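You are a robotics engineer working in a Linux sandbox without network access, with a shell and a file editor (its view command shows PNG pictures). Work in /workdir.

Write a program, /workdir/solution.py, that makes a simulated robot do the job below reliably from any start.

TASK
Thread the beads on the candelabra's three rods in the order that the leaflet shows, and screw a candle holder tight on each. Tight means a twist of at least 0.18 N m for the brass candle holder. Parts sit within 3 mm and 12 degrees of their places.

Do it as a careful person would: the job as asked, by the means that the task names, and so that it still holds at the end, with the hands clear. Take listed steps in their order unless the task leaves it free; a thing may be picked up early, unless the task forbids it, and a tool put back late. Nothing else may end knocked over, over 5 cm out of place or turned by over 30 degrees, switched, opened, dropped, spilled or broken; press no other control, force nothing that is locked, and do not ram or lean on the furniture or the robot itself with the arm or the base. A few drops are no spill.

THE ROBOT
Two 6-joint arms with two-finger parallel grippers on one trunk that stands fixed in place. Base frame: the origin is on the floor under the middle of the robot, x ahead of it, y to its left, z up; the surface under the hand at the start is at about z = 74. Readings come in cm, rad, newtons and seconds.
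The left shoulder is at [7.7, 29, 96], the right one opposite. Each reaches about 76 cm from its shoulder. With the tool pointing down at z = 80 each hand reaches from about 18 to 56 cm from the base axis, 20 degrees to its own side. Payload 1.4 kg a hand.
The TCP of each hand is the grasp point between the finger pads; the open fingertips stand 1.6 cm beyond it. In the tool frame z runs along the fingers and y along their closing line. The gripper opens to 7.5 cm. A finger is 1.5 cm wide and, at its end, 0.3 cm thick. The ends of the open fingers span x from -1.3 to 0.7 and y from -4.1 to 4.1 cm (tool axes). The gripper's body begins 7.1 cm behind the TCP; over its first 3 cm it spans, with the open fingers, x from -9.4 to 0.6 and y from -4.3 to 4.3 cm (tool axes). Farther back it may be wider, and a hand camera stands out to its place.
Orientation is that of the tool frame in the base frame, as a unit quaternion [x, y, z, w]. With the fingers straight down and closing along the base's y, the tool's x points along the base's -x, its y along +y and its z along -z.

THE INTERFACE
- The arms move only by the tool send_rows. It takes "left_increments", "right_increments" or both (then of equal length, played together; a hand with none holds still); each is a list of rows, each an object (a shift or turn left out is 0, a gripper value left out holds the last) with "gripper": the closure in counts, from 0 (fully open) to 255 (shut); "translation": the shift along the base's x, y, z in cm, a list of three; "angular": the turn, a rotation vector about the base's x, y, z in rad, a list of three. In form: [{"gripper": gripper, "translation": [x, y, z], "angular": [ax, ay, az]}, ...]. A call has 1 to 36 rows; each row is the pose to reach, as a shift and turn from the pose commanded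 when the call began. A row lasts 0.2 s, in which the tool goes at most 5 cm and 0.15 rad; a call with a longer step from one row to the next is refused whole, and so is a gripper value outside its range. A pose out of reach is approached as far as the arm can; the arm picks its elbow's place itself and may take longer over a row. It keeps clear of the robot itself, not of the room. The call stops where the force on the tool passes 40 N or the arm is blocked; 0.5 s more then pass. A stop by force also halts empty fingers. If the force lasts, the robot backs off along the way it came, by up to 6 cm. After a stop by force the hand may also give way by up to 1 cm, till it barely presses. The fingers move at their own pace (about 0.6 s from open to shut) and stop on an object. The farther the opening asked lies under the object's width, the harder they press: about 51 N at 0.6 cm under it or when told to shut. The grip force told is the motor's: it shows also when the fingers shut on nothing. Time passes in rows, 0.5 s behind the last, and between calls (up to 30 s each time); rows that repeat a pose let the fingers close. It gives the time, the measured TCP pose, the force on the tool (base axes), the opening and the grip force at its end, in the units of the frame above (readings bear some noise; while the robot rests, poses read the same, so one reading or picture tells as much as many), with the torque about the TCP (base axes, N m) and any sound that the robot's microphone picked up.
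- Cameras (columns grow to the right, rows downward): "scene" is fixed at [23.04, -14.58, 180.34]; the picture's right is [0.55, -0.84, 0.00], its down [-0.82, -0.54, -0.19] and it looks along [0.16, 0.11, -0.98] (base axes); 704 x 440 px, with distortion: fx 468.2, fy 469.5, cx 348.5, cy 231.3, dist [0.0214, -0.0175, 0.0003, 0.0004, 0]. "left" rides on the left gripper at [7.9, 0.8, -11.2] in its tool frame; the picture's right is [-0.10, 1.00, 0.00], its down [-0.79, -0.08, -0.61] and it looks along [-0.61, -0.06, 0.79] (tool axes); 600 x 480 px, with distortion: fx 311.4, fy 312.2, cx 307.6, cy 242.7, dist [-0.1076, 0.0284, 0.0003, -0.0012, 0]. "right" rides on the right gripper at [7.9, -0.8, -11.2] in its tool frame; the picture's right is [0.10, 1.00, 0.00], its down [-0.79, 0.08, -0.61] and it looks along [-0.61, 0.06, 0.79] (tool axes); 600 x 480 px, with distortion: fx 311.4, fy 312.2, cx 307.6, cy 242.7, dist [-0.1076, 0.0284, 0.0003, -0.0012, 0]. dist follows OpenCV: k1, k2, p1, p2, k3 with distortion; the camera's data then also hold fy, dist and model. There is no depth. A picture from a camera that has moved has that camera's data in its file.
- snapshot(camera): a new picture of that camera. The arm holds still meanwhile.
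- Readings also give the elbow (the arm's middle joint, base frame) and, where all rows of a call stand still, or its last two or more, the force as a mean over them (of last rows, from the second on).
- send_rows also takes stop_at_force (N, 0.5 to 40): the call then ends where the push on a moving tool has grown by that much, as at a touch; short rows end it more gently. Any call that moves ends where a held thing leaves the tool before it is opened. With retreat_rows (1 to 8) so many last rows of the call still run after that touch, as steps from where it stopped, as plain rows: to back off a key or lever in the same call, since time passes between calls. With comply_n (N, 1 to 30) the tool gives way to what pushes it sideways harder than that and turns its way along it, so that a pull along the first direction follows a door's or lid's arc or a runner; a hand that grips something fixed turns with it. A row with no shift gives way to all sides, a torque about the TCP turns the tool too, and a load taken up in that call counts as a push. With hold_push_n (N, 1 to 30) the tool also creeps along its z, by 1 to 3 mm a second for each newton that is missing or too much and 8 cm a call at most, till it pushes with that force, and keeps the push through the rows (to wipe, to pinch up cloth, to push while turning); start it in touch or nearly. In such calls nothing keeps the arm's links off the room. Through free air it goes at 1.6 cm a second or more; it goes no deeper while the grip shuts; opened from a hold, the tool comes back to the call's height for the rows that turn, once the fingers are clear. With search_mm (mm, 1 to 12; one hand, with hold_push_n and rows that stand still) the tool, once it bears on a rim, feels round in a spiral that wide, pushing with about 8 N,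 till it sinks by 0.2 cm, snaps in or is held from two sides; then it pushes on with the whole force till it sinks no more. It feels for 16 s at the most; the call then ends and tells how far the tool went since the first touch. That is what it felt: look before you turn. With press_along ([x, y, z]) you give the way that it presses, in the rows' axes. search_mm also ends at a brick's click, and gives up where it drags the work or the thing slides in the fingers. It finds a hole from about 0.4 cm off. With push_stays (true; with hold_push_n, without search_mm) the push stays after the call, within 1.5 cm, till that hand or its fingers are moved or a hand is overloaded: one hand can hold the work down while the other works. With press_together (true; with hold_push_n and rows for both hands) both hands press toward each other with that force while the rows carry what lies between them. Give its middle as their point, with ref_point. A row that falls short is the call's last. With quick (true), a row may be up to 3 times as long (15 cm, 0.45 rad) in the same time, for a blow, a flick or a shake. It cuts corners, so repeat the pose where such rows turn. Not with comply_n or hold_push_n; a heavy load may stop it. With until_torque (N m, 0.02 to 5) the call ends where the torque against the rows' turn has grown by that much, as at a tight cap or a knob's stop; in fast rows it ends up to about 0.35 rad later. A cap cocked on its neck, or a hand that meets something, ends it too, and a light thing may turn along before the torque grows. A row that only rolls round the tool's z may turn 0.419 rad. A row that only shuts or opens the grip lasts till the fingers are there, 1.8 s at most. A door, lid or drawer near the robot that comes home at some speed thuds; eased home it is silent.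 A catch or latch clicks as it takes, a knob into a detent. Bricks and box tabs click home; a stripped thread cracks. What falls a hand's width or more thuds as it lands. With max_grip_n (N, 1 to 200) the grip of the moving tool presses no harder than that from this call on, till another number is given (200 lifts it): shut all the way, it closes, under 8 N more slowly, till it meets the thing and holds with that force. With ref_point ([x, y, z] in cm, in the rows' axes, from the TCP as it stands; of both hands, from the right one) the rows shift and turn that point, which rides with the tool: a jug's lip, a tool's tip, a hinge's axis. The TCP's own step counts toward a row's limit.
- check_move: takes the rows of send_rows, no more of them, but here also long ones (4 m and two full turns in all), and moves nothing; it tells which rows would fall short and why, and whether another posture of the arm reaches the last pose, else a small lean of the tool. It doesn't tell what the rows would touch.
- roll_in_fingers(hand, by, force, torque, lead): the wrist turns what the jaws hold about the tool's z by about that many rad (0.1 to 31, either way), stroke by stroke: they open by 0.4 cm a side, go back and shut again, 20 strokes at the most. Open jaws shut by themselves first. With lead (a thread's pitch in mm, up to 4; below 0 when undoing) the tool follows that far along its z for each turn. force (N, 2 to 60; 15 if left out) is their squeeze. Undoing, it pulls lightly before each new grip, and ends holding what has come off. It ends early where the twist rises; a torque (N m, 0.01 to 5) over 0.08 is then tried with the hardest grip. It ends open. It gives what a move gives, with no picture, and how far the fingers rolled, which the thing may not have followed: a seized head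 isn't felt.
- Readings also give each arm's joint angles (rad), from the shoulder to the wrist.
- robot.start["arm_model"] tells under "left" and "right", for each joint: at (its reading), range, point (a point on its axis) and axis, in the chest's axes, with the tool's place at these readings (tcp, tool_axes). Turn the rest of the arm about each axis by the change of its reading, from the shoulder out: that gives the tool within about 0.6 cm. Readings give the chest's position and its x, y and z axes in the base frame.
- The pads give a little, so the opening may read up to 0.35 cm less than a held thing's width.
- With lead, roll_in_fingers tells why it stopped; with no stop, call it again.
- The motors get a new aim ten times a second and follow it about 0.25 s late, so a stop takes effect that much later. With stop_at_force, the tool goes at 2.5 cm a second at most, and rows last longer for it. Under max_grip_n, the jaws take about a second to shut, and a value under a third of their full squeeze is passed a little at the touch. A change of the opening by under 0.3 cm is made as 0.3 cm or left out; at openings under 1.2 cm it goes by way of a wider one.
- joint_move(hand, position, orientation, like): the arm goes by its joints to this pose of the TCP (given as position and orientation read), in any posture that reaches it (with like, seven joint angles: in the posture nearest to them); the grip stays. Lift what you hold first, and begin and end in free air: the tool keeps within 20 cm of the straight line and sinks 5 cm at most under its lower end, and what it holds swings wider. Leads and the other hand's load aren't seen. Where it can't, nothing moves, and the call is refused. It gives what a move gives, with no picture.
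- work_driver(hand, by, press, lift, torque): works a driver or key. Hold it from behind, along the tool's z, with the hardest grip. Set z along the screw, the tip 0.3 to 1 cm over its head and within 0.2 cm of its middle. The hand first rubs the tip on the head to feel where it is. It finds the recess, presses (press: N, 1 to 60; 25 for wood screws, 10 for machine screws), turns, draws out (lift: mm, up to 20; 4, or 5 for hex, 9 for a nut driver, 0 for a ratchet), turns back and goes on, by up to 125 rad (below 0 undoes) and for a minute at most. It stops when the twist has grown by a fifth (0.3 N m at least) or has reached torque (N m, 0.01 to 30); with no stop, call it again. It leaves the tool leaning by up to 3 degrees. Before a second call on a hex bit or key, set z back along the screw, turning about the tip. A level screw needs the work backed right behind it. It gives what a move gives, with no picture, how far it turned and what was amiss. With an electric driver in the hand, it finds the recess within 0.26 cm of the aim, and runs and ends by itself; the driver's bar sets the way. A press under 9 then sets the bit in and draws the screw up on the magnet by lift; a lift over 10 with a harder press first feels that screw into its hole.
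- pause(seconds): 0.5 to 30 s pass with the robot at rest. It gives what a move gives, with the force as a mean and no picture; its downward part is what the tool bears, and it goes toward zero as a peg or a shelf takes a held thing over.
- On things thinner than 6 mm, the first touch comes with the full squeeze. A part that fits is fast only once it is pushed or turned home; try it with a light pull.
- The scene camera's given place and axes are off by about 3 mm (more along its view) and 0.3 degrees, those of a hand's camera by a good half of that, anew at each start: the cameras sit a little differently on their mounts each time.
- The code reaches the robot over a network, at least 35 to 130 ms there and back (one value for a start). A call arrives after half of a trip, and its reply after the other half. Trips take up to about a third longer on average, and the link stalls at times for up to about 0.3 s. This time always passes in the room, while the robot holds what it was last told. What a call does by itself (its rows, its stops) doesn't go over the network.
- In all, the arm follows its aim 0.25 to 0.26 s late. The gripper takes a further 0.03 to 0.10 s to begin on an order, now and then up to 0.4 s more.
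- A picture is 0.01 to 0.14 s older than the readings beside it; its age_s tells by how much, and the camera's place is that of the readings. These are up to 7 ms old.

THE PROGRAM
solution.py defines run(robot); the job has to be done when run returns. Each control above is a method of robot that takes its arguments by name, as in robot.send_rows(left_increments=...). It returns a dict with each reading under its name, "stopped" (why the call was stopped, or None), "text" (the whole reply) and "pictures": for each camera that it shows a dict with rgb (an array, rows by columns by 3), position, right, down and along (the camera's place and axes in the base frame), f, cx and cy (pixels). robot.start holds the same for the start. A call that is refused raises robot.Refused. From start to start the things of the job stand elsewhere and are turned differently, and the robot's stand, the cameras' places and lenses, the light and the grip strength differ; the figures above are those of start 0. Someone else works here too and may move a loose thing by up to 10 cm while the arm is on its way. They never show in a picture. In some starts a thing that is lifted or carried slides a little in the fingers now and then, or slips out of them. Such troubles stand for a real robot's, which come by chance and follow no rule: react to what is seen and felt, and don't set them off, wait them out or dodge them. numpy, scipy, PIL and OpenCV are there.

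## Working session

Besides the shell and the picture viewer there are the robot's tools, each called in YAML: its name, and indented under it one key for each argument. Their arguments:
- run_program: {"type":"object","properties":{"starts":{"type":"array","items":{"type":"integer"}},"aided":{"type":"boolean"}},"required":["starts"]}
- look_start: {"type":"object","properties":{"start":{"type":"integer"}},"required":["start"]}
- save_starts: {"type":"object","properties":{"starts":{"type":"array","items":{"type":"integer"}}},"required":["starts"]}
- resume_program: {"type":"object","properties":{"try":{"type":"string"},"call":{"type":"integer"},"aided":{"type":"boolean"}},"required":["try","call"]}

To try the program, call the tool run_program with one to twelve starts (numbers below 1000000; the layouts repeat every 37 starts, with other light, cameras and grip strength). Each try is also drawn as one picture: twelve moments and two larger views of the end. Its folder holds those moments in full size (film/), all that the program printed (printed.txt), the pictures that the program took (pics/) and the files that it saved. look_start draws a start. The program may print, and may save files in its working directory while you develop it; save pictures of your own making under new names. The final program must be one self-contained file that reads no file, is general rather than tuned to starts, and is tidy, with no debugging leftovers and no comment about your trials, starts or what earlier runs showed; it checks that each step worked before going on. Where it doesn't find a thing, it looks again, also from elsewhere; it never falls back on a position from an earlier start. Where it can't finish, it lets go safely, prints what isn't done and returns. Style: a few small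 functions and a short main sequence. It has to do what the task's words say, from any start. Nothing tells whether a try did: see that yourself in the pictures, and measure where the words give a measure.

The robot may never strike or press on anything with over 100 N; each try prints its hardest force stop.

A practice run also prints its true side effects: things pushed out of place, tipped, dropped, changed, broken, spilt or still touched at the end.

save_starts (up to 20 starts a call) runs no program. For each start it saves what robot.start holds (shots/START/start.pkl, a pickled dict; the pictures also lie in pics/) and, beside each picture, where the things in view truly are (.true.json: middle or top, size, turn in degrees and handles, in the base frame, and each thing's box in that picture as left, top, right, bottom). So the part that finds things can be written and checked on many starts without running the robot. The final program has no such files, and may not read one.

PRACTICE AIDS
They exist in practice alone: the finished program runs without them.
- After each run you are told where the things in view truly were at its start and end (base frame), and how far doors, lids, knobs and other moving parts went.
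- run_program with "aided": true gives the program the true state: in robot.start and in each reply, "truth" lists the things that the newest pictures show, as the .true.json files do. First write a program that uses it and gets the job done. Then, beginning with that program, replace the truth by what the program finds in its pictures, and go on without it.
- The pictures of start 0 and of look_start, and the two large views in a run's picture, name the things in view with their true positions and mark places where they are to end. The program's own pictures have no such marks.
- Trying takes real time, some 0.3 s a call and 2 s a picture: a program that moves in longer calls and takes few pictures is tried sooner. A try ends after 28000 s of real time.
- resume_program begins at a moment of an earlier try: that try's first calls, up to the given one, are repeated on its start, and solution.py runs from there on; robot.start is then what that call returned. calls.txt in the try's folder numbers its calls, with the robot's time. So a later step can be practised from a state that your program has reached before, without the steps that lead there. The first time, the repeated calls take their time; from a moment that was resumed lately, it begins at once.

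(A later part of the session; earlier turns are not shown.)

```bash
cd /workdir; cat dev/src/b_view.py dev/src/c_parts.py
```

```text
# ---------------------------------------------------------------- pictures

def tint(rgb):
    """Red and blue against green, and the green level, all as logarithms."""
    log = np.log(cv2.GaussianBlur(np.float32(rgb), (0, 0), 0.8) + 6)
    return log - log[..., 1:2] * np.float32([1, 0, 1])


def wood_tint(views):
    """The tint of the table's wood in these pictures, which stands for their light and colour cast."""
    t = np.vstack([tint(view.rgb)[:200:3, ::3].reshape(-1, 3) for view in views])
    return np.median(t[(abs(t[:, 0] - 0.2) < 0.15) & (abs(t[:, 2] + 0.33) < 0.17) & (t[:, 1] > np.median(t[:, 1]) - 0.2)], 0)


def colour_margins(t):
    """By how much a tint, taken against the wood's, passes each test of each colour."""
    red, level, blue = np.ascontiguousarray(np.moveaxis(t, -1, 0))
    return {"teal": [(-0.5 - red) / 0.3],
            "purple": [(blue - 0.55) / 0.25, (blue - red - 0.35) / 0.2],
            "pink": [(red - 0.28) / 0.2, (blue - 0.3) / 0.15, (red + 0.35 - blue) / 0.2],
            "gold": [(0.14 * np.minimum(level, 0.3) - 0.19 - blue) / 0.15],
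            "pale": [(blue - 0.085) / 0.08, (level + 0.6) / 0.3, (0.2 - abs(red + 0.07)) / 0.1],
            "marble": [(blue - 0.085) / 0.08, (level + 0.3) / 0.3, (0.2 - abs(red + 0.07)) / 0.1],
            "felt": [(blue - 0.06) / 0.08, (-0.55 - level) / 0.3, (0.15 - abs(red - 0.08)) / 0.08]}


def fingertips(views):
    """Directions to the ends of the open fingers, which are dark in every picture of a camera."""
    brightest = np.max([cv2.GaussianBlur(np.float32(view.rgb[..., 1]), (0, 0), 0.7) for view in views], 0)
    tips = []
    for left in (195, 360):
        crop = cv2.resize(brightest[175:235, left:left + 60], None, fx=4, fy=4)
        _, labels, stats, _ = cv2.connectedComponentsWithStats(np.uint8(crop < np.percentile(crop, [3, 50]).mean()))
        rows, columns = np.nonzero(labels == 1 + stats[1:, cv2.CC_STAT_AREA].argmax())
        top = rows < rows.min() + 12
        tips.append([left + (columns[top].mean() - 1.5) / 4, 175 + (rows[top].mean() - 1.5) / 4])
    return views[0].sight_lines(tips)


def sample(image, pixels):
    """The image at pixel places; 0 outside it."""
    flat = np.float32(pixels).reshape(-1, pixels.shape[-2], 2)
    return np.float32(cv2.remap(image, flat, None, cv2.INTER_LINEAR)).reshape(pixels.shape[:-1] + image.shape[2:])


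class View:
    """A picture from a hand's camera, with the joint readings at which it was taken."""

    def __init__(self, arm, picture):
        self.arm, self.rgb, self.maps = arm, np.ascontiguousarray(picture["rgb"], np.uint8), {}
        self.opening = arm.opening
        self.focal = np.array([picture["f"], picture["fy"]])
        self.centre = np.array([picture["cx"], picture["cy"]])
        self.lens = np.array(picture["dist"], float)
        axes = Rotation.from_matrix(np.transpose([picture[k] for k in ("right", "down", "along")])).as_matrix()
        place, turn = CAMERA_MOUNT[arm.hand]
        R = axes @ rotation(turn).T
        self.reading = arm.nominal.joints(picture["position"] - R @ place, R)
        self.place()

    def place(self):
        self.p, self.R = self.arm.camera(self.arm.corrected(self.reading))

    def like(self, colour):
        """How much each pixel looks like a colour: 0 to 255."""
        if not self.maps:
            t = tint(self.rgb) - self.arm.wood
            self.maps = {name: np.uint8(255 * np.clip(0.5 + np.min(margins, 0), 0, 1)) for name, margins in colour_margins(t).items()}
        return self.maps[colour]

    def project(self, points):
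        local = (points - self.p) @ self.R
        xy = local[..., :2] / np.maximum(local[..., 2:], 0.01)
        r2 = np.minimum((xy ** 2).sum(-1, keepdims=True), 4.0)
        k1, k2, p1, p2 = self.lens[:4]
        skew = 2 * xy * (xy @ [p2, p1])[..., None] + r2 * [p2, p1]
        return (xy * (1 + k1 * r2 + k2 * r2 ** 2) + skew) * self.focal + self.centre

    def sight_lines(self, pixels):
        """Directions in the camera's own axes."""
        xy = ((np.reshape(pixels, (-1, 2)) - self.centre) / self.focal)[:, None]
        xy = cv2.undistortPointsIter(xy, np.eye(3), self.lens, None, None, (3, 30, 1e-9))[:, 0]
        return unit(np.c_[xy, np.ones(len(xy))])

    def shows(self, points):
        """Whether points lie in the picture and are not behind the gripper."""
        u, v = np.moveaxis(self.project(points), -1, 0)
        aside = abs(u - 308) - 11 * self.opening
        return (abs(u - 300) < 295) & (v > 4) & (v < np.where(aside < -12, 330, 188 + 0.8 * np.maximum(aside - 15, 0)))

    def in_hand(self):
        """The same picture for a part between the fingers, in the tool's axes. There a pearl may have any shade."""
        anywhere = np.full_like(self.like("pale"), 255)
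        view = copy.copy(self)
        view.maps = dict(self.maps, pale=anywhere)
        (view.p, view.R), view.opening = self.arm.mount, 20.0
        return view


# ---------------------------------------------------------------- the parts and their outlines

def ball_profile(radius, half):
    angles = np.linspace(-1, 1, 13) * np.arcsin(half / radius)
    return np.c_[radius * np.cos(angles), radius * np.sin(angles)]


def turned(profile):
    """Points on a convex solid, from the (radius, height) pairs of its side."""
    r, h = np.transpose(profile)[..., None]
    around = np.linspace(0, 2 * np.pi, 48, endpoint=False)
    return np.stack([r * np.cos(around), r * np.sin(around), h + 0 * around], -1).reshape(-1, 3)


class Kind:
    """A sort of part: its colour, its convex pieces round the z axis, and its size in pictures."""

    def __init__(self, name, colour, size, *profiles):
        self.name, self.colour, self.size = name, colour, size
        self.pieces = [turned(profile) for profile in profiles]
        self.points = np.vstack(self.pieces)
        self.bottom, self.top = self.points[:, 2].min(), self.points[:, 2].max()
        self.radius, self.width = self.points[:, 0].max(), 2 * self.pieces[-1][:, 0].max()
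        self.side = np.vstack(profiles)
        self.bulk = norm(self.side).max()

    def reach(self, cosine):
        """How far the part reaches in a direction at this cosine to its axis."""
        cosine = np.asarray(cosine)[..., None]
        return (self.side[:, 0] * np.sqrt(np.maximum(1 - cosine ** 2, 0)) + self.side[:, 1] * cosine).max(-1)

    def tilt(self, axis):
        """How far an axis is from upright; either end of a bead may be up."""
        return np.arccos(np.clip(axis[..., 2] if self is HOLDER else abs(axis[..., 2]), -1, 1))


BARREL = np.linspace(-1, 1, 9)
TEAL = Kind("teal bead", "teal", 1.6, ball_profile(1.6, 1.5))
PEARL = Kind("pearl", "pale", 1.17, ball_profile(1.2, 1.07))
PURPLE = Kind("purple bead", "purple", 1.1, np.c_[1.0 - 0.32 * BARREL ** 2, 1.3 * BARREL])
PINK = Kind("pink bead", "pink", 1.22, [(0.75, -0.9), (1.3, -0.33), (1.3, 0.33), (0.75, 0.9)])
GOLD = Kind("gold spacer", "gold", 0.92, [(0.8, -0.55), (0.95, -0.4), (0.95, 0.4), (0.8, 0.55)])
HOLDER = Kind("candle holder", "gold", 2.1, [(1.02, -2.0), (1.02, -0.85)],
              [(1.02, -0.85), (2.0, -0.5), (2.0, -0.35)], [(1.3, -0.4), (1.3, 1.8)])
KINDS = [TEAL, PEARL, PURPLE, PINK, GOLD, HOLDER]
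LEFT, MIDDLE, RIGHT = range(3)
LEAFLET = [(GOLD, [LEFT, MIDDLE, RIGHT]), (TEAL, [LEFT, RIGHT]), (PURPLE, [MIDDLE]),
           (PINK, [LEFT, RIGHT]), (PEARL, [LEFT, MIDDLE, RIGHT]), (TEAL, [MIDDLE]),
           (PURPLE, [LEFT, RIGHT]), (PEARL, [MIDDLE]), (PINK, [MIDDLE]), (GOLD, [MIDDLE]),
           (HOLDER, [LEFT, RIGHT, MIDDLE])]
STEPS = [(kind, rod) for kind, rods in LEAFLET for rod in rods]
TABLE, MAT, MARBLE = 74.0, 75.1, 77.1
COMPASS = about(2, np.linspace(0, 2 * np.pi, 16, endpoint=False))[:, :, 0]
AXES = np.vstack([UP] + [apply(about(2, np.linspace(0, 2 * np.pi, int(50 * np.sin(tilt)) + 1, endpoint=False)), about(1, tilt) @ UP)
                         for tilt in np.linspace(0, np.pi, 25)[1:]])


def patches(like):
    """Contours of the patches of a colour, and of what sticks out from the large ones."""
    mask = cv2.morphologyEx(np.uint8(like > 127), cv2.MORPH_CLOSE, np.ones((3, 3)))
    filled = cv2.morphologyEx(mask, cv2.MORPH_CLOSE, np.ones((3, 3)))
    holes = cv2.connectedComponentsWithStats(1 - mask)
    filled = mask | (holes[2][holes[1], cv2.CC_STAT_AREA] < 2000)
    core = cv2.distanceTransform(filled, cv2.DIST_L2, 5) > 45
    mask = cv2.morphologyEx(mask * (cv2.distanceTransform(np.uint8(~core), cv2.DIST_L2, 5) > 46), cv2.MORPH_OPEN, np.ones((3, 3)))
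    return cv2.findContours(mask, cv2.RETR_EXTERNAL, cv2.CHAIN_APPROX_SIMPLE)[0]


def blobs(view):
    """Patches that may be parts: kind, direction in the camera's axes, angular radius and reach all round."""
    found = []
    for colour in sorted({kind.colour for kind in KINDS}):
        for contour in patches(view.like(colour)):
            hull = cv2.convexHull(contour)[:, 0]
            area = cv2.contourArea(hull)
            if not 25 < area < 20000 or cv2.contourArea(contour) < 0.6 * area or (hull < 2).any() or (hull > [597, 400]).any():
                continue
            lines = view.sight_lines(hull + 0.5 * unit(hull - hull.mean(0)))
            axes = axes_along(unit(lines.mean(0)))
            flat = np.float32((lines @ axes)[:, :2] / (lines @ axes)[:, 2:])
            m, (_, sides, _) = cv2.moments(1000 * flat), cv2.minAreaRect(flat)
            middle = np.array([m["m10"], m["m01"]]) / m["m00"] / 1000
            line, reach = axes @ unit([*middle, 1]), ((flat - middle) @ COMPASS[:, :2].T).max(0)
            radius, drop = np.sqrt(m["m00"] / np.pi) / 1000, -(view.R @ line)[2]
            if drop > 0.1 and max(sides) < 2.1 * min(sides):
                size = radius * (view.p[2] - MAT - 0.8) / drop
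                found += [(kind, line, radius, reach) for kind in KINDS if kind.colour == colour and 0.68 < size / kind.size < 1.35]
    return found


class Sightings:
    """The blobs of several pictures, and the things that they belong to."""

    def __init__(self, views):
        self.views = views
        rows = [(i, KINDS.index(kind), *blob) for i, view in enumerate(views) for kind, *blob in blobs(view)]
        if not rows:
            raise Trouble("saw no parts")
        self.view, self.kind, self.line, self.radius, self.reach = map(np.array, zip(*rows))

    def rays(self):
        eyes, axes = np.array([v.p for v in self.views]), np.array([v.R for v in self.views])
        return eyes[self.view], apply(axes[self.view], self.line)

    def groups(self, slack, least):
        """Sets of blobs, one from a picture at most, whose rays meet within an angle of slack, and where."""
        eyes, rays = self.rays()
        seeds = np.vstack([eyes + rays * ((z - eyes[:, 2]) / rays[:, 2])[:, None] for z in (74.7, 76.2, 78.3)])
        miss = norm(unit(seeds[:, None] - eyes) - rays) / slack
        size = self.radius * cdist(seeds, eyes) / np.array([k.size for k in KINDS])[self.kind]
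        votes = np.clip(1 - miss ** 2, 0, 1) * (np.tile(self.kind, 3)[:, None] == self.kind) * (abs(np.log(size)) < 0.3 + 2 * slack)
        groups = []
        while votes.any():
            best = votes[votes.sum(1).argmax()].copy()
            members = [max(np.flatnonzero(self.view == i), key=best.__getitem__) for i in np.unique(self.view[best > 0])]
            votes[:, members] = 0
            votes[np.add.outer(np.arange(3) * len(rays), members).ravel()] = 0
            if len(members) >= least:
                groups.append((np.array(members), meeting_points(eyes[members], rays[members], np.zeros(len(members), int))[0]))
        return groups

    def kind_of(self, group):
        return KINDS[self.kind[group[0]]]

    def shape_match(self, blob, place):
        """For each of the AXES: how well the part's outline fits a blob, and where its middle then is."""
        view, kind = self.views[self.view[blob]], KINDS[self.kind[blob]]
        axes, distance = view.R @ axes_along(self.line[blob]), norm(place - view.p)
        excess = self.reach[blob] * distance - kind.reach(AXES @ axes @ COMPASS.T)
        shift = excess @ COMPASS / 8
        rest = excess - shift @ COMPASS.T - 0.7 * excess.mean(1, keepdims=True)
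        return -np.log((rest ** 2).mean(1) + 0.04 ** 2), view.p + (shift + distance * UP) @ axes.T


def meeting_points(eyes, rays, group, height=76.0, pull=1e-6):
    """Where the rays of each group come closest, drawn slightly toward a height."""
    across = (np.eye(3) - rays[:, :, None] * rays[:, None]) * (rays[:, 2] / (eyes[:, 2] - TABLE))[:, None, None] ** 2
    A, b = np.zeros((group.max() + 1, 3, 3)) + np.diag(pull * UP), np.zeros((group.max() + 1, 3)) + height * pull * UP
    np.add.at(A, group, across)
    np.add.at(b, group, apply(across, eyes))
    return np.linalg.solve(A, b[..., None])[..., 0]


def calibrate(arms, seen, slacks, board=None):
    """Fit the arms' errors so that the rays to each bead meet, at the height at which it lies."""
    usual, spread = np.tile(USUAL_ERRORS, 2)
    errors = np.concatenate([arm.errors for arm in arms])
    readings = np.array([view.reading for view in seen.views])[seen.view]
    owner = np.array([arms.index(view.arm) for view in seen.views])[seen.view]
    tips = [fingertips([view for view in seen.views if view.arm is arm]) for arm in arms]

    def misses(x, rows, group, heights, leeway, noise):
        eyes, rays = np.zeros((2, len(rows), 3))
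        for i, arm in enumerate(arms):
            arm.set_errors(x.reshape(2, -1)[i])
            own = owner[rows] == i
            eyes[own], axes = arm.camera(arm.corrected(readings[rows[own]]))
            rays[own] = apply(axes, seen.line[rows[own]])
        points = meeting_points(eyes, rays, group)
        r = np.r_[(unit(points[group] - eyes) - rays).ravel() / noise, (points[:, 2] - heights) / leeway,
                  np.ravel([arm.tip_lines() - seen_at for arm, seen_at in zip(arms, tips)]) / 0.001]
        return np.r_[np.sign(r) * np.sqrt(2 * np.log1p(r ** 2 / 2)), (x - usual) / spread]

    for slack in slacks:
        found = [(g, p) for g, p in seen.groups(slack, 3) if seen.kind_of(g) not in (PEARL, HOLDER) and abs(p[2] - 76) < 2 + 20 * slack]
        if len(found) < 6:
            raise Trouble("saw too few beads to calibrate the arms")
        groups, points = zip(*found)
        heights = np.array([seen.kind_of(g).top for g in groups]) + (board.level(np.array(points)) if board else MAT - 0.2)
        terms = (np.concatenate(groups), np.repeat(np.arange(len(groups)), [len(g) for g in groups]),
                 heights, 0.1 if board else 0.6, max(slack / 5, 0.0025))
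        errors = least_squares(misses, errors, x_scale=spread, max_nfev=12, args=terms).x
        misses(errors, *terms)
        for view in seen.views:
            view.place()
```

```bash
cd /workdir; cat dev/src/d_fit.py dev/src/d_scene.py
```

```text
# ---------------------------------------------------------------- fitting outlines to pictures

class Outline:
    """The rim of a convex piece as a camera sees it."""

    def __init__(self, view, points, colour):
        self.eye, self.colour = view.p, colour
        self.axes = axes_along(unit(points.mean(0) - view.p))
        hull = cv2.convexHull(np.float32(self.flat(points)), returnPoints=False)[:, 0]
        corners = points[np.r_[hull, hull[0]]]
        self.corners = self.flat(corners)
        lengths = np.r_[0, np.cumsum(norm(np.diff(self.corners, axis=0)))]
        stations = np.arange(1, lengths[-1], 2.5)
        self.points, ahead = (np.transpose([np.interp(s, lengths, c) for c in corners.T]) for s in (stations, stations + 0.5))
        self.normals = unit(view.project(ahead) - view.project(self.points)) @ [[0, -1], [1, 0]]

    def flat(self, points):
        local = (points - self.eye) @ self.axes
        return 310 * local[:, :2] / np.maximum(local[:, 2:], 0.01)

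    def covers(self, points, margin=2.0):
        normals = unit(np.diff(self.corners, axis=0)) @ [[0, -1], [1, 0]]
        return (self.flat(points) @ normals.T - (self.corners[:-1] * normals).sum(1)).max(1) < margin


def edge_profiles(view, colour, pixels, normals, reach):
    """In half-pixel steps along each normal: the picture's slope, and its clearness as that colour's rim."""
    places = pixels[:, None] + np.arange(-reach - 2.5, reach + 2.6, 0.5)[:, None] * normals[:, None]
    slope = norm(gaussian_filter1d(sample(view.rgb, places), 1.4, axis=1, order=1))[:, 5:-5] / np.exp(view.arm.wood[1])
    like = sample(view.like(colour), places) / 255
    return slope, slope / 0.025 * np.clip(0.3 + like[:, :-10] - 0.7 * like[:, 10:], 0.03, 1)


def nearest_edges(slope, clearness):
    """The offset in pixels of the likeliest edge in each profile, and how clear it is: 0 to 1."""
    before, at, after = slope[:, :-2], slope[:, 1:-1], slope[:, 2:]
    steps = (np.arange(at.shape[1]) - at.shape[1] // 2) / 2
    clearness = clearness[:, 1:-1] * (at >= before) * (at > after)
    best = np.arange(len(at)), (np.sqrt(clearness) * (1.6 - abs(steps) / steps[-1])).argmax(1)
    offsets = steps + np.clip(0.25 * (after - before) / np.maximum(2 * at - before - after, 1e-6), -0.25, 0.25)
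    return offsets[best], np.minimum(clearness[best], 1)


def common_shift(normals, clearness):
    """The shift in the picture that puts most of an outline on edges, as offsets along its normals."""
    reach = clearness.shape[1] // 4
    shifts = np.mgrid[-reach:reach + 1, -reach:reach + 1].reshape(2, -1).T
    offsets = shifts[norm(shifts) <= reach] @ normals.T
    votes = np.sqrt(np.minimum(clearness, 3))[np.arange(len(normals)), np.int32(2 * (offsets + reach) + 0.5)].sum(1)
    return offsets[(votes * (1 - 0.15 * (offsets ** 2).max(1) / reach ** 2)).argmax()], np.ones(len(normals))


class Body:
    """Convex pieces, as (points, colour), at a pose p, R with the covariance of its shift and turn."""

    def __init__(self, pieces, p, R, spread):
        self.pieces, self.p, self.R = pieces, np.array(p, float), R
        self.cov = np.diag(np.square(spread))

    def doubt(self, shift, turn):
        """Allow for a further shift and turn of unknown direction."""
        self.cov = self.cov + np.diag(np.r_[shift * np.ones(3), turn * np.ones(3)] ** 2)

    def outlines(self, view):
        return [Outline(view, self.p + points @ self.R.T, colour) for points, colour in self.pieces]

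    def rim(self, view, reach, hiding):
        """Points and normals of the outline in plain sight, and the edge profiles across them."""
        outlines, found = self.outlines(view), []
        for outline in outlines:
            free = view.shows(outline.points)
            for other in outlines + list(hiding):
                if other is not outline and other.colour != "marble":
                    free &= ~other.covers(outline.points)
            if free.any():
                points, normals = outline.points[free], outline.normals[free]
                found.append((points, normals, *edge_profiles(view, outline.colour, view.project(points), normals, reach)))
        return [np.concatenate(column) for column in zip(*found)]

    def fit(self, view, least, search=12, hiding=()):
        """Take the pose that a picture shows, and tell what share of the outline then lies on clear edges.

        Under the least share the pose stays as it was, and the answer is 0.
        """
        near, far = copy.copy(self), copy.copy(self)
        best, share = near, near.draw_to_edges(view, 4, hiding)
        if share < 0.8:
            best, share = max((best, share), (far, far.draw_to_edges(view, search, hiding) - 0.05), key=itemgetter(1))
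        if share < least:
            return 0.0
        self.p, self.R, self.cov = best.p, best.R, best.cov
        return share

    def draw_to_edges(self, view, search, hiding):
        before, moved = np.linalg.inv(self.cov), np.zeros(6)
        for stage, reach in enumerate((search, 5, 3, 2.5)):
            found = self.rim(view, reach, hiding)
            if not found or len(found[0]) < 10:
                return 0.0
            points, normals, slope, clearness = found
            offsets, clearness = nearest_edges(slope, clearness) if stage else common_shift(normals, clearness)
            pull = ((view.project(points + 0.01 * np.eye(3)[:, None]) - view.project(points)) * normals).sum(-1).T / 0.01
            J, step = np.c_[pull, np.cross(points - self.p, pull)], np.zeros(6)
            for width in np.geomspace(reach, reach / 3, 5):
                weights = clearness / (1 + ((offsets - J @ step) / width) ** 2) ** 2
                knowledge = before + J.T * weights @ J
                step = np.linalg.solve(knowledge, J.T @ (weights * offsets) - before @ moved)
            moved += step
            self.p, self.R = self.p + step[:3], rotation(step[3:]) @ self.R
        self.cov = np.linalg.inv(knowledge)
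        return np.mean(clearness * (abs(offsets - J @ step) < 1))


class Part(Body):
    def __init__(self, kind, p, axis):
        super().__init__([(piece, kind.colour) for piece in kind.pieces], p, axes_along(axis), [0.25] * 3 + [0.04] * 3)
        self.kind = kind

    @property
    def axis(self):
        return self.R[:, 2]

    @property
    def upright(self):
        return self.kind.tilt(self.axis) < 14 * DEG

    def moved(self, p, R):
        """The part in other axes, or carried to another pose."""
        part, turn = copy.copy(self), np.kron(np.eye(2), R)
        part.p, part.R, part.cov = p + R @ self.p, R @ self.R, turn @ self.cov @ turn.T
        return part

    def centre_in_fingers(self):
        """In the tool's axes: the pads hold a part midway between them, and square to them."""
        if abs(self.axis[1]) < 0.7 and self.kind not in (TEAL, PEARL):
            self.R = axes_along(unit(self.axis * [1, 0, 1]))
        free = np.array([1, 0, 1, 1, 1, 1])
        self.p, self.cov = self.p * free[:3], self.cov * np.outer(free, free) + np.diag(1 - free) * 0.03 ** 2

    def hole_contrast(self, view):
        """For each of the AXES: how much darker the picture is where a bead's hole would be than round it."""
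        facing = AXES @ unit(view.p - self.p)
        ends = AXES * np.sign(facing)[:, None]
        rings = apply(axes_along(ends)[:, None], np.vstack([0.2 * COMPASS[::2], 0.56 * COMPASS[::2]]))
        levels = np.log(sample(view.rgb, view.project((self.p + self.kind.top * ends)[:, None] + rings)).sum(-1) + 20)
        contrast = np.percentile(levels[:, 8:], 25, axis=1) - levels[:, :8].mean(1)
        return np.clip(contrast, -0.3, 0.7) * (abs(facing) > 0.25) * (self.kind is not HOLDER)


def examine(seen, group, place, level):
    """The part that a group of blobs shows, and how well its outline agrees with the pictures."""
    kind = seen.kind_of(group)
    group = sorted(group, key=lambda blob: norm(seen.views[seen.view[blob]].p - place))[:6]
    views = [seen.views[i] for i in seen.view[group]]
    eyes = np.array([view.p for view in views])
    weights = 1 / np.maximum(norm(eyes - place), 20)
    matches, middles = map(np.array, zip(*[seen.shape_match(blob, place) for blob in group]))
    best = (weights @ matches).argmax()
    guesses = [Part(kind, middle, AXES[best]) for middle in middles[:, best]]
    agreement = np.median([guess.draw_to_edges(view, 7, ()) for guess, view in zip(guesses, views)])
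    axis = AXES[(weights @ (matches + [3 * guess.hole_contrast(view) for guess, view in zip(guesses, views)])).argmax()]
    axis = UP if kind.tilt(axis) < 19 * DEG else axis
    rays = unit([guess.p for guess in guesses] - eyes)
    place = meeting_points(eyes, rays, np.zeros(len(rays), int), level + kind.reach(-axis[2]), 2e-3)[0]
    place[2] = level + kind.reach(-axis[2])
    return Part(kind, place, axis), agreement


# ---------------------------------------------------------------- the board, the candelabra and the leaflet

CELL = 0.5
PLAN = np.stack(np.meshgrid(np.arange(5, 100, CELL), np.arange(-75, 75, CELL), 0, indexing="ij"), -1)[:, :, 0]


def plan_view(views, colour, height):
    """How much each cell of a level plane looks like a colour in the pictures that show it."""
    points = PLAN + height * UP
    weights = np.array([view.shows(points) for view in views])
    likes = np.array([sample(view.like(colour), view.project(points)) / 255 for view in views])
    return np.float32((weights * likes).sum(0) / (weights.sum(0) + 0.3))


def best_rectangle(plan, half, yaws, rim_behind=2.0):
    """Middle, yaw and contrast of the rectangle that stands out most from its rim."""
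    span = np.arange(-int((norm(half) + 3) / CELL), int((norm(half) + 3) / CELL) + 1) * CELL
    cells = np.stack(np.meshgrid(span, span, indexing="ij"), -1)

    def best_at(yaw):
        x, y = np.moveaxis(cells @ about(2, yaw)[:2, :2], -1, 0)
        outside = np.maximum(abs(x) - half[0], abs(y) - half[1])
        inner = np.clip(0.5 - outside / CELL, 0, 1) * (outside > -3)
        rim = np.clip(0.5 + outside / CELL, 0, 1) * (outside < 2) * (x < half[0] + rim_behind)
        contrast = cv2.filter2D(plan, -1, inner / inner.sum() - rim / rim.sum(), borderType=cv2.BORDER_CONSTANT)
        return PLAN.reshape(-1, 3)[contrast.argmax(), :2], yaw, contrast.max()

    yaw = max(map(best_at, yaws), key=lambda found: found[2])[1]
    return max(map(best_at, yaw + np.linspace(-3, 3, 9) * DEG), key=lambda found: found[2])


class Board:
    """The felt board. Its x axis points away from the robot, to where the leaflet stands."""

    HALF = np.array([14.5, 35.0])

    def __init__(self, views):
        middle, yaw, contrast = best_rectangle(plan_view(views, "felt", MAT), self.HALF - 0.6, np.arange(-40, 41, 4) * DEG)
        self.middle, self.axes = np.r_[middle, 0], about(2, yaw)
        paper = plan_view(views, "pale", TABLE) * (abs(self.local(PLAN)[..., 0] - self.HALF[0] - 8) < 10)
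        strip, turn, clearness = best_rectangle(paper, np.array([1.5, 21.0]), yaw + np.arange(-12, 13, 4) * DEG, 0)
        if min(contrast, clearness) < 0.3:
            raise Trouble("did not find the board and the leaflet")
        slope = about(2, turn) @ about(1, 25 * DEG)
        self.ground = [box([50, 0, TABLE - 20], [100, 100, 20]), box(self.middle + (MAT - 5) * UP, [*self.HALF, 5], self.axes)]
        self.furniture = [box([*strip, TABLE] + slope @ [3.5, 0, 14], [5, 21.5, 17], slope),
                          box(self.middle + self.axes @ [50, 0, TABLE], [20, 90, 9], self.axes),
                          box(self.middle + self.axes @ [0, -78, TABLE], [90, 20, 90], self.axes)]

    def local(self, points):
        return (points - self.middle) @ self.axes

    def outside(self, points):
        return (abs(self.local(points)[..., :2]) - self.HALF).max(-1)

    def level(self, points):
        """The height of the surface under points."""
        return np.where(self.outside(points) < 0.3, MAT, TABLE)


class Stand(Body):
    """The candelabra with the parts that are on its rods. Its y axis runs along the marble's top."""

    HALF = np.array([4.19, 11.5])
    TIPS = np.array([[0, 7.8, 11.5], [0, 0, 14.7], [0, -7.8, 11.5]])
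    SPREAD = [0.4, 0.4, 0.2, 0.007, 0.007, 0.025]

    def __init__(self):
        self.stacks = [[], [], []]
        super().__init__([], [0, 0, MARBLE], np.eye(3), self.SPREAD)
        self.build()

    def build(self):
        around = about(2, (np.arange(48) + 0.5) * np.pi / 24)[:, :, 0]
        self.pieces = [(np.sign(around) * [*(self.HALF - 2.7), 0] + 2.7 * around, "marble")]
        for rod, (tip, stack) in enumerate(zip(self.TIPS, self.stacks)):
            self.pieces += [(piece + middle, kind.colour) for kind, middle in stack for piece in kind.pieces]
            if self.filled(rod) < tip[2]:
                bare = [(0.285, self.filled(rod) - tip[2]), (0.285, -0.7), (0.26, -0.06), (0.2, 0)]
                self.pieces.append((turned(bare) + tip, "gold"))

    def filled(self, rod):
        return max([middle[2] + kind.top for kind, middle in self.stacks[rod]], default=0.15)

    def add(self, rod, kind):
        foot = self.TIPS[rod, 2] - 0.55 if kind is HOLDER else self.filled(rod)
        self.stacks[rod].append((kind, self.TIPS[rod] * [1, 1, 0] + (foot - kind.bottom) * UP))
        self.build()

    def keep(self, rod, count):
        del self.stacks[rod][count:]
        self.build()

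    def tip(self, rod):
        return self.p + self.R @ self.TIPS[rod]

    def rest(self, middle=None, yaw=None):
        """Take it to stand level, at a place known only roughly."""
        self.p = np.r_[self.p[:2] if middle is None else middle, MARBLE]
        self.R = about(2, bearing(self.R[:, 0]) if yaw is None else yaw)
        self.cov = np.diag(np.square(self.SPREAD))

    def find(self, views, board):
        marble = plan_view(views, "pale", MARBLE) * (board.outside(PLAN) < 3)
        middle, yaw, contrast = best_rectangle(marble, self.HALF, bearing(self.R[:, 0]) + np.arange(-90, 90, 6) * DEG)
        if contrast < 0.35:
            raise Trouble("did not find the candelabra")
        self.rest(middle, yaw)

    def outside(self, points):
        return (abs(((points - self.p) @ self.R)[..., :2]) - self.HALF).max(-1)

    def boxes(self, rods):
        return [box(self.p - UP, [*self.HALF, 1], self.R)] + [box(self.tip(rod) - 7.5 * UP, [0.3, 0.3, 7.5]) for rod in rods]

    def balls(self, rods):
        return [(*(self.p + self.R @ middle), kind.bulk) for rod in rods for kind, middle in self.stacks[rod]]

    def others(self, view, rod):
        """The outlines of what is on the other rods."""
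        return [Outline(view, self.p + (middle + kind.points) @ self.R.T, kind.colour)
                for other, stack in enumerate(self.stacks) if other != rod for kind, middle in stack]

    def topmost(self, rod):
        kind, middle = self.stacks[rod][-1]
        return Part(kind, self.p + self.R @ middle, UP)
```

```bash
cd /workdir; cat dev/src/e_arm.py dev/src/f_world.py
```

```text
# ---------------------------------------------------------------- driving an arm

class Arm:
    """One arm, driven by its true joint angles.

    Its errors are six joint offsets, the TCP's shift in a plain posture, the shoulder's tilt and the
    camera's shift on its mount.
    """

    def __init__(self, robot, hand):
        self.robot, self.hand, self.wood, self.held = robot, hand, None, None
        self.nominal = Linkage([6.0, 30.0 * SIDE[hand], 96.0])
        self.parked = self.nominal.joints(np.array([24, 30.0 * SIDE[hand], 99]), tool(0, 0.2))
        self.set_errors(USUAL_ERRORS[0])
        self.read(robot.start)
        self.aim = self.reading

    def set_errors(self, errors):
        self.errors, self.shift = errors, np.zeros(3)
        self.linkage = Linkage(self.nominal.shoulder, [errors[9], errors[10], 0])
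        self.shift = errors[6:9] + self.nominal.pose(PLAIN_POSTURE)[0] - self.linkage.pose(self.corrected(PLAIN_POSTURE))[0]

    @property
    def q(self):
        return self.corrected(self.reading)

    @property
    def pose(self):
        return self.linkage.pose(self.q)

    def corrected(self, reading):
        """The true joint angles at a reading. Near full stretch the joints can make only a part of the shift."""
        q = reading + self.errors[:6] + sag(reading + self.errors[:6])
        p, R = self.linkage.pose(q)
        change = 1000 * (self.linkage.joints(p + self.shift / 1000, R) - q)
        return q + change / np.maximum(abs(change).max(-1, keepdims=True) / 0.18, 1)

    def reading_at(self, q):
        reading = np.array(q)
        for _ in range(10):
            reading += 0.8 * (q - self.corrected(reading))
        return reading

    @property
    def mount(self):
        place, turn = CAMERA_MOUNT[self.hand]
        return place + self.errors[11:], rotation(turn)

    def camera(self, q):
        (p, R), (place, axes) = self.linkage.pose(q), self.mount
        return p + apply(R, place), R @ axes

    def tip_lines(self):
        place, axes = self.mount
        return unit(FINGERTIPS - place) @ axes

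    def read(self, reply):
        R = Rotation.from_quat(reply[self.hand + "_orientation"]).as_matrix()
        self.reading = self.nominal.joints(np.array(reply[self.hand + "_position"]), R)
        self.opening, self.squeeze = reply[self.hand + "_gripper_width"], reply[self.hand + "_grasp_force"]
        self.reply = reply

    def view(self):
        return View(self, self.robot.snapshot(camera=self.hand)["pictures"][self.hand])

    def send(self, postures, opening=None, **options):
        """Command true postures, one to a row. Tells whether a torque stop ended the move."""
        aims = self.reading_at(postures)
        for begin in range(0, len(aims), 36):
            batch = aims[begin:begin + 36]
            (p0, R0), (p, R) = self.nominal.pose(self.aim), self.nominal.pose(batch)
            rows = [{"translation": shift.tolist(), "angular": turn.tolist()}
                    for shift, turn in zip(p - p0, Rotation.from_matrix(R @ R0.T).as_rotvec())]
            if opening is not None:
                rows[0]["gripper"] = int(round(255 * (1 - np.clip(opening / 7.5, 0, 1))))
            try:
                self.read(self.robot.send_rows(**{self.hand + "_increments": rows}, **options))
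            except self.robot.Refused as refusal:
                raise Trouble(f"a move of the {self.hand} arm was refused: {refusal}") from None
            stopped = self.reply["stopped"] or next((key for key in self.reply if "out of reach" in key), None)
            self.aim = self.reading if stopped else batch[-1]
            if stopped and "until_torque" in options and "torque" in stopped:
                return True
            if stopped:
                raise Trouble(f"the {self.hand} arm stopped: {stopped}")
        return False

    def go(self, stops, step=3.5, **options):
        stops = [self.corrected(self.aim)] + list(stops)
        self.send(np.vstack([postures_between(a, b, step) for a, b in zip(stops, stops[1:])]), **options)

    def joints(self, p, R):
        q = self.linkage.joints(p, R)
        if joint_room(q).min() < -0.08:
            raise Trouble(f"a pose is out of the {self.hand} arm's reach")
        return q

    def slide(self, p, R, step=1.5):
        """Go straight to a pose; the command keeps the lead that friction and load now ask of it."""
        start = self.pose[0]
        way = self.joints(np.linspace(start, p, int(norm(p - start) / 2) + 2)[1:], R)
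        self.go(way + self.corrected(self.aim) - self.q, step)

    def settle(self, p, R, within=0.12, tries=4):
        for _ in range(tries):
            if norm(self.pose[0] - p) > within:
                self.slide(p, R)

    def feel_down(self, p, R, depth):
        """Sink in short steps to a depth under p, or until the tool presses lightly. Tells how deep it got."""
        for _ in range(int((self.pose[0][2] - p[2] + depth + 1.8) / 0.3)):
            if p[2] - self.pose[0][2] < depth:
                self.slide(np.r_[p[:2], self.pose[0][2] - 0.3], R)
        return p[2] - self.pose[0][2]

    def swing(self, pivot, p, R, angles, push=0.0, **options):
        """Turn a pose about the upright through a pivot, one angle to a row, pushing down with a force."""
        turns = about(2, angles)
        q = self.joints(pivot + apply(turns, p - pivot), turns @ R)
        levers = (self.linkage.pose(q[:, None] + 1e-4 * np.eye(6))[0] - self.linkage.pose(q[:, None])[0])[..., 2] / 1e-4
        return self.send(q - push * levers / JOINT_STIFFNESS, **options)

    def grip(self, opening):
        self.send([self.corrected(self.aim)] * (1 if opening else 2), opening)

    def balls(self, opening=None):
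        """The hand as balls, with the part that it holds."""
        balls = hand_balls(self.hand, opening or self.opening)
        return np.vstack([balls, [*self.held.p, self.held.kind.bulk]]) if self.held else balls


# ---------------------------------------------------------------- the workplace and how it is surveyed

LOOKOUTS = [(28, 100, 5, 0.1, 0.4), (34, 100, 32, 0, -0.1), (36, 102, 28, -0.45, 0.05),
            (26, 99, 5, -0.45, -0.85), (32, 99, 8, -0.9, -0.5), (38, 100, 35, -0.85, -0.65)]  # reach, z, lean, yaw, heading
TRUNK = box([4.15, 0, 82.5], [12.65, 43.7, 3.6])


class Workplace:
    """The arms, and all that they have seen."""

    def __init__(self, robot):
        self.arms = [Arm(robot, hand) for hand in SIDE]
        self.board, self.stand, self.parts = None, Stand(), []
        self.random = np.random.default_rng(0)
        self.failures, self.attempt, self.suspect, self.inspected, self.lost = [], None, None, [], False

    def things(self, arm, but=None):
        """What an arm keeps clear of, apart from the table, the board and one part or rod."""
        other = self.arms[1 - self.arms.index(arm)]
        centres, radii = other.linkage.balls(other.parked, hand_balls(other.hand, 7.5)[::4])
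        balls = [*np.c_[centres[0], radii + 5], *[(*arm.linkage.shoulder[:2], z, 6.5) for z in (88, 93, 98)]]
        balls += [(*part.p, part.kind.bulk) for part in self.parts if part is not but]
        if not self.board:
            return Obstacles(arm.linkage, [TRUNK], balls)
        rods = [rod for rod in range(3) if rod != but]
        return Obstacles(arm.linkage, [TRUNK] + self.board.furniture + self.stand.boxes(rods), balls + self.stand.balls(rods))

    def ground(self, arm, balls=()):
        return Obstacles(arm.linkage, self.board.ground if self.board else [], balls)

    def obstacles(self, arm):
        things = self.things(arm)
        things.boxes += self.ground(arm).boxes
        return things

    def travel(self, arm, q, opening=None):
        """Take an arm to a posture by a free way, with the other arm parked."""
        for other in self.arms:
            if other is not arm:
                self.park(other)
        self.move(arm, q, opening)

    def move(self, arm, q, opening=None):
        balls = arm.balls(max(arm.opening, opening or 0))
        arm.go(route(arm.q, q, self.obstacles(arm), balls, 2.5), opening=opening)

    def park(self, arm):
        if norm(arm.q - arm.parked) > 0.1:
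            self.move(arm, arm.parked)

    def pictures(self, arm, postures):
        """A picture from each posture, taken in a handy order."""
        views, postures = [], list(postures)
        while postures:
            self.travel(arm, postures.pop(norm(postures - arm.q).argmin()), None if arm.held else 7.5)
            views.append(arm.view())
        return views

    def overview(self, arm):
        reach, z, lean, yaw, heading = np.transpose(LOOKOUTS) * [[1], [1], [DEG], [SIDE[arm.hand]], [SIDE[arm.hand]]]
        p = arm.nominal.shoulder * [1, 1, 0] + np.c_[reach * np.cos(yaw), reach * np.sin(yaw), z]
        return self.pictures(arm, arm.linkage.joints(p, tool(heading, lean)))

    def viewpoints(self, arm, targets, count=1500):
        """Free postures from which the camera has a clear view of one of the targets."""
        targets = np.array(targets)[self.random.integers(len(targets), size=count)]
        R = tool(bearing(targets - arm.linkage.shoulder) + self.random.uniform(-1.2, 1.2, count),
                 self.random.uniform(-25, 45, count) * DEG)
        place, axes = arm.mount
        sight = apply(R, axes @ unit([0, -0.42, 1])) * self.random.uniform(17, 28, (count, 1))
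        q = arm.linkage.joints(targets - sight - apply(R, place), R)
        obstacles = self.obstacles(arm)
        hidden = obstacles.distance(targets - sight * np.linspace(0.17, 0.6, 9)[:, None, None]).min(0) < 0.5
        return q[(obstacles.gap(q, arm.balls(7.5)) > 3) & (joint_room(q) > 0.1) & (q[:, 2] > 0.6) & ~hidden]

    def close_views(self, arm, postures, count):
        """Pictures from some of the postures, as unlike each other as can be."""
        chosen = list(postures[:1])
        while 0 < len(chosen) < min(count, len(postures)):
            chosen.append(postures[cdist(postures, chosen).min(1).argmax()])
        return self.pictures(arm, chosen)

    def loose_parts(self, seen):
        parts = []
        for group, place in seen.groups(0.02, 2):
            kind, level = seen.kind_of(group), self.board.level(place)
            lies_free = abs(place[2] - level - kind.top) < 1.1 and self.board.outside(place) < 22 and self.stand.outside(place) > 0
            often = len(group) > 3 or 3 * len(group) > sum(view.shows(place) for view in seen.views)
            if lies_free and often and all(norm(place - part.p) > kind.radius + part.kind.radius for part in parts):
                part, agreement = examine(seen, group, place, level)
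                parts += [part] * int(agreement > 0.4)
        return parts

    def survey(self):
        """Find everything. The first survey also calibrates the arms."""
        views = [view for arm in sorted(self.arms, key=lambda arm: -norm(arm.q - arm.parked)) for view in self.overview(arm)]
        first = not self.board
        if first:
            for arm in self.arms:
                arm.wood = wood_tint([view for view in views if view.arm is arm])
            calibrate(self.arms, Sightings(views), (0.15, 0.1, 0.06, 0.03, 0.02))
        board = self.board or Board(views)
        self.stand.find(views, board)
        self.board = board
        self.note(self.loose_parts(Sightings(views)))
        targets = [part.p for part in self.parts] + [self.stand.p + self.stand.R @ [x, y, 0] for x in (-6, 6) for y in (-13, 13)]
        targets += list(board.middle + (self.random.uniform(-1, 1, (0 if first else 40, 3)) * [24, 50, 0] + MAT * UP) @ board.axes.T)
        for arm in sorted(self.arms, key=lambda arm: -norm(arm.q - arm.parked)):
            views += self.close_views(arm, self.viewpoints(arm, targets), 10 if first else 6)
        seen = Sightings(views)
        if first:
            calibrate(self.arms, seen, (0.03, 0.02, 0.012), board)
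        self.stand.find(views, board)
        self.note(self.loose_parts(seen))
        self.lost = False

    def missing(self, kind):
        known = [part.kind for part in self.parts + [arm.held for arm in self.arms if arm.held]]
        known += [placed for stack in self.stand.stacks for placed, _ in stack]
        return [needed for needed, _ in STEPS].count(kind) - known.count(kind)

    def note(self, found):
        """Note the parts just seen, and keep earlier ones unless these take their place or make up their number."""
        earlier, self.parts = self.parts, list(found)
        for old in earlier:
            if self.missing(old.kind) > 0 and all(norm(new.p - old.p) > 1.8 for new in found):
                self.parts.append(old)

    def inspect(self, part):
        """Look from several sides at where a part should be, and note what lies there."""
        arm, postures = max(((arm, self.viewpoints(arm, [part.p])) for arm in self.arms), key=lambda found: len(found[1]))
        found = self.loose_parts(Sightings(self.close_views(arm, postures, 4)))
        kept = [old for old in self.parts if old is not part]
        found = [new for new in found if norm(new.p - part.p) < 4 or all(norm(new.p - old.p) > 1.8 for old in kept)]
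        self.inspected += [new for new in found if norm(new.p - part.p) < 4]
        self.parts = found + [old for old in kept if all(norm(new.p - old.p) > 1.8 for new in found)]
        self.suspect = None
```

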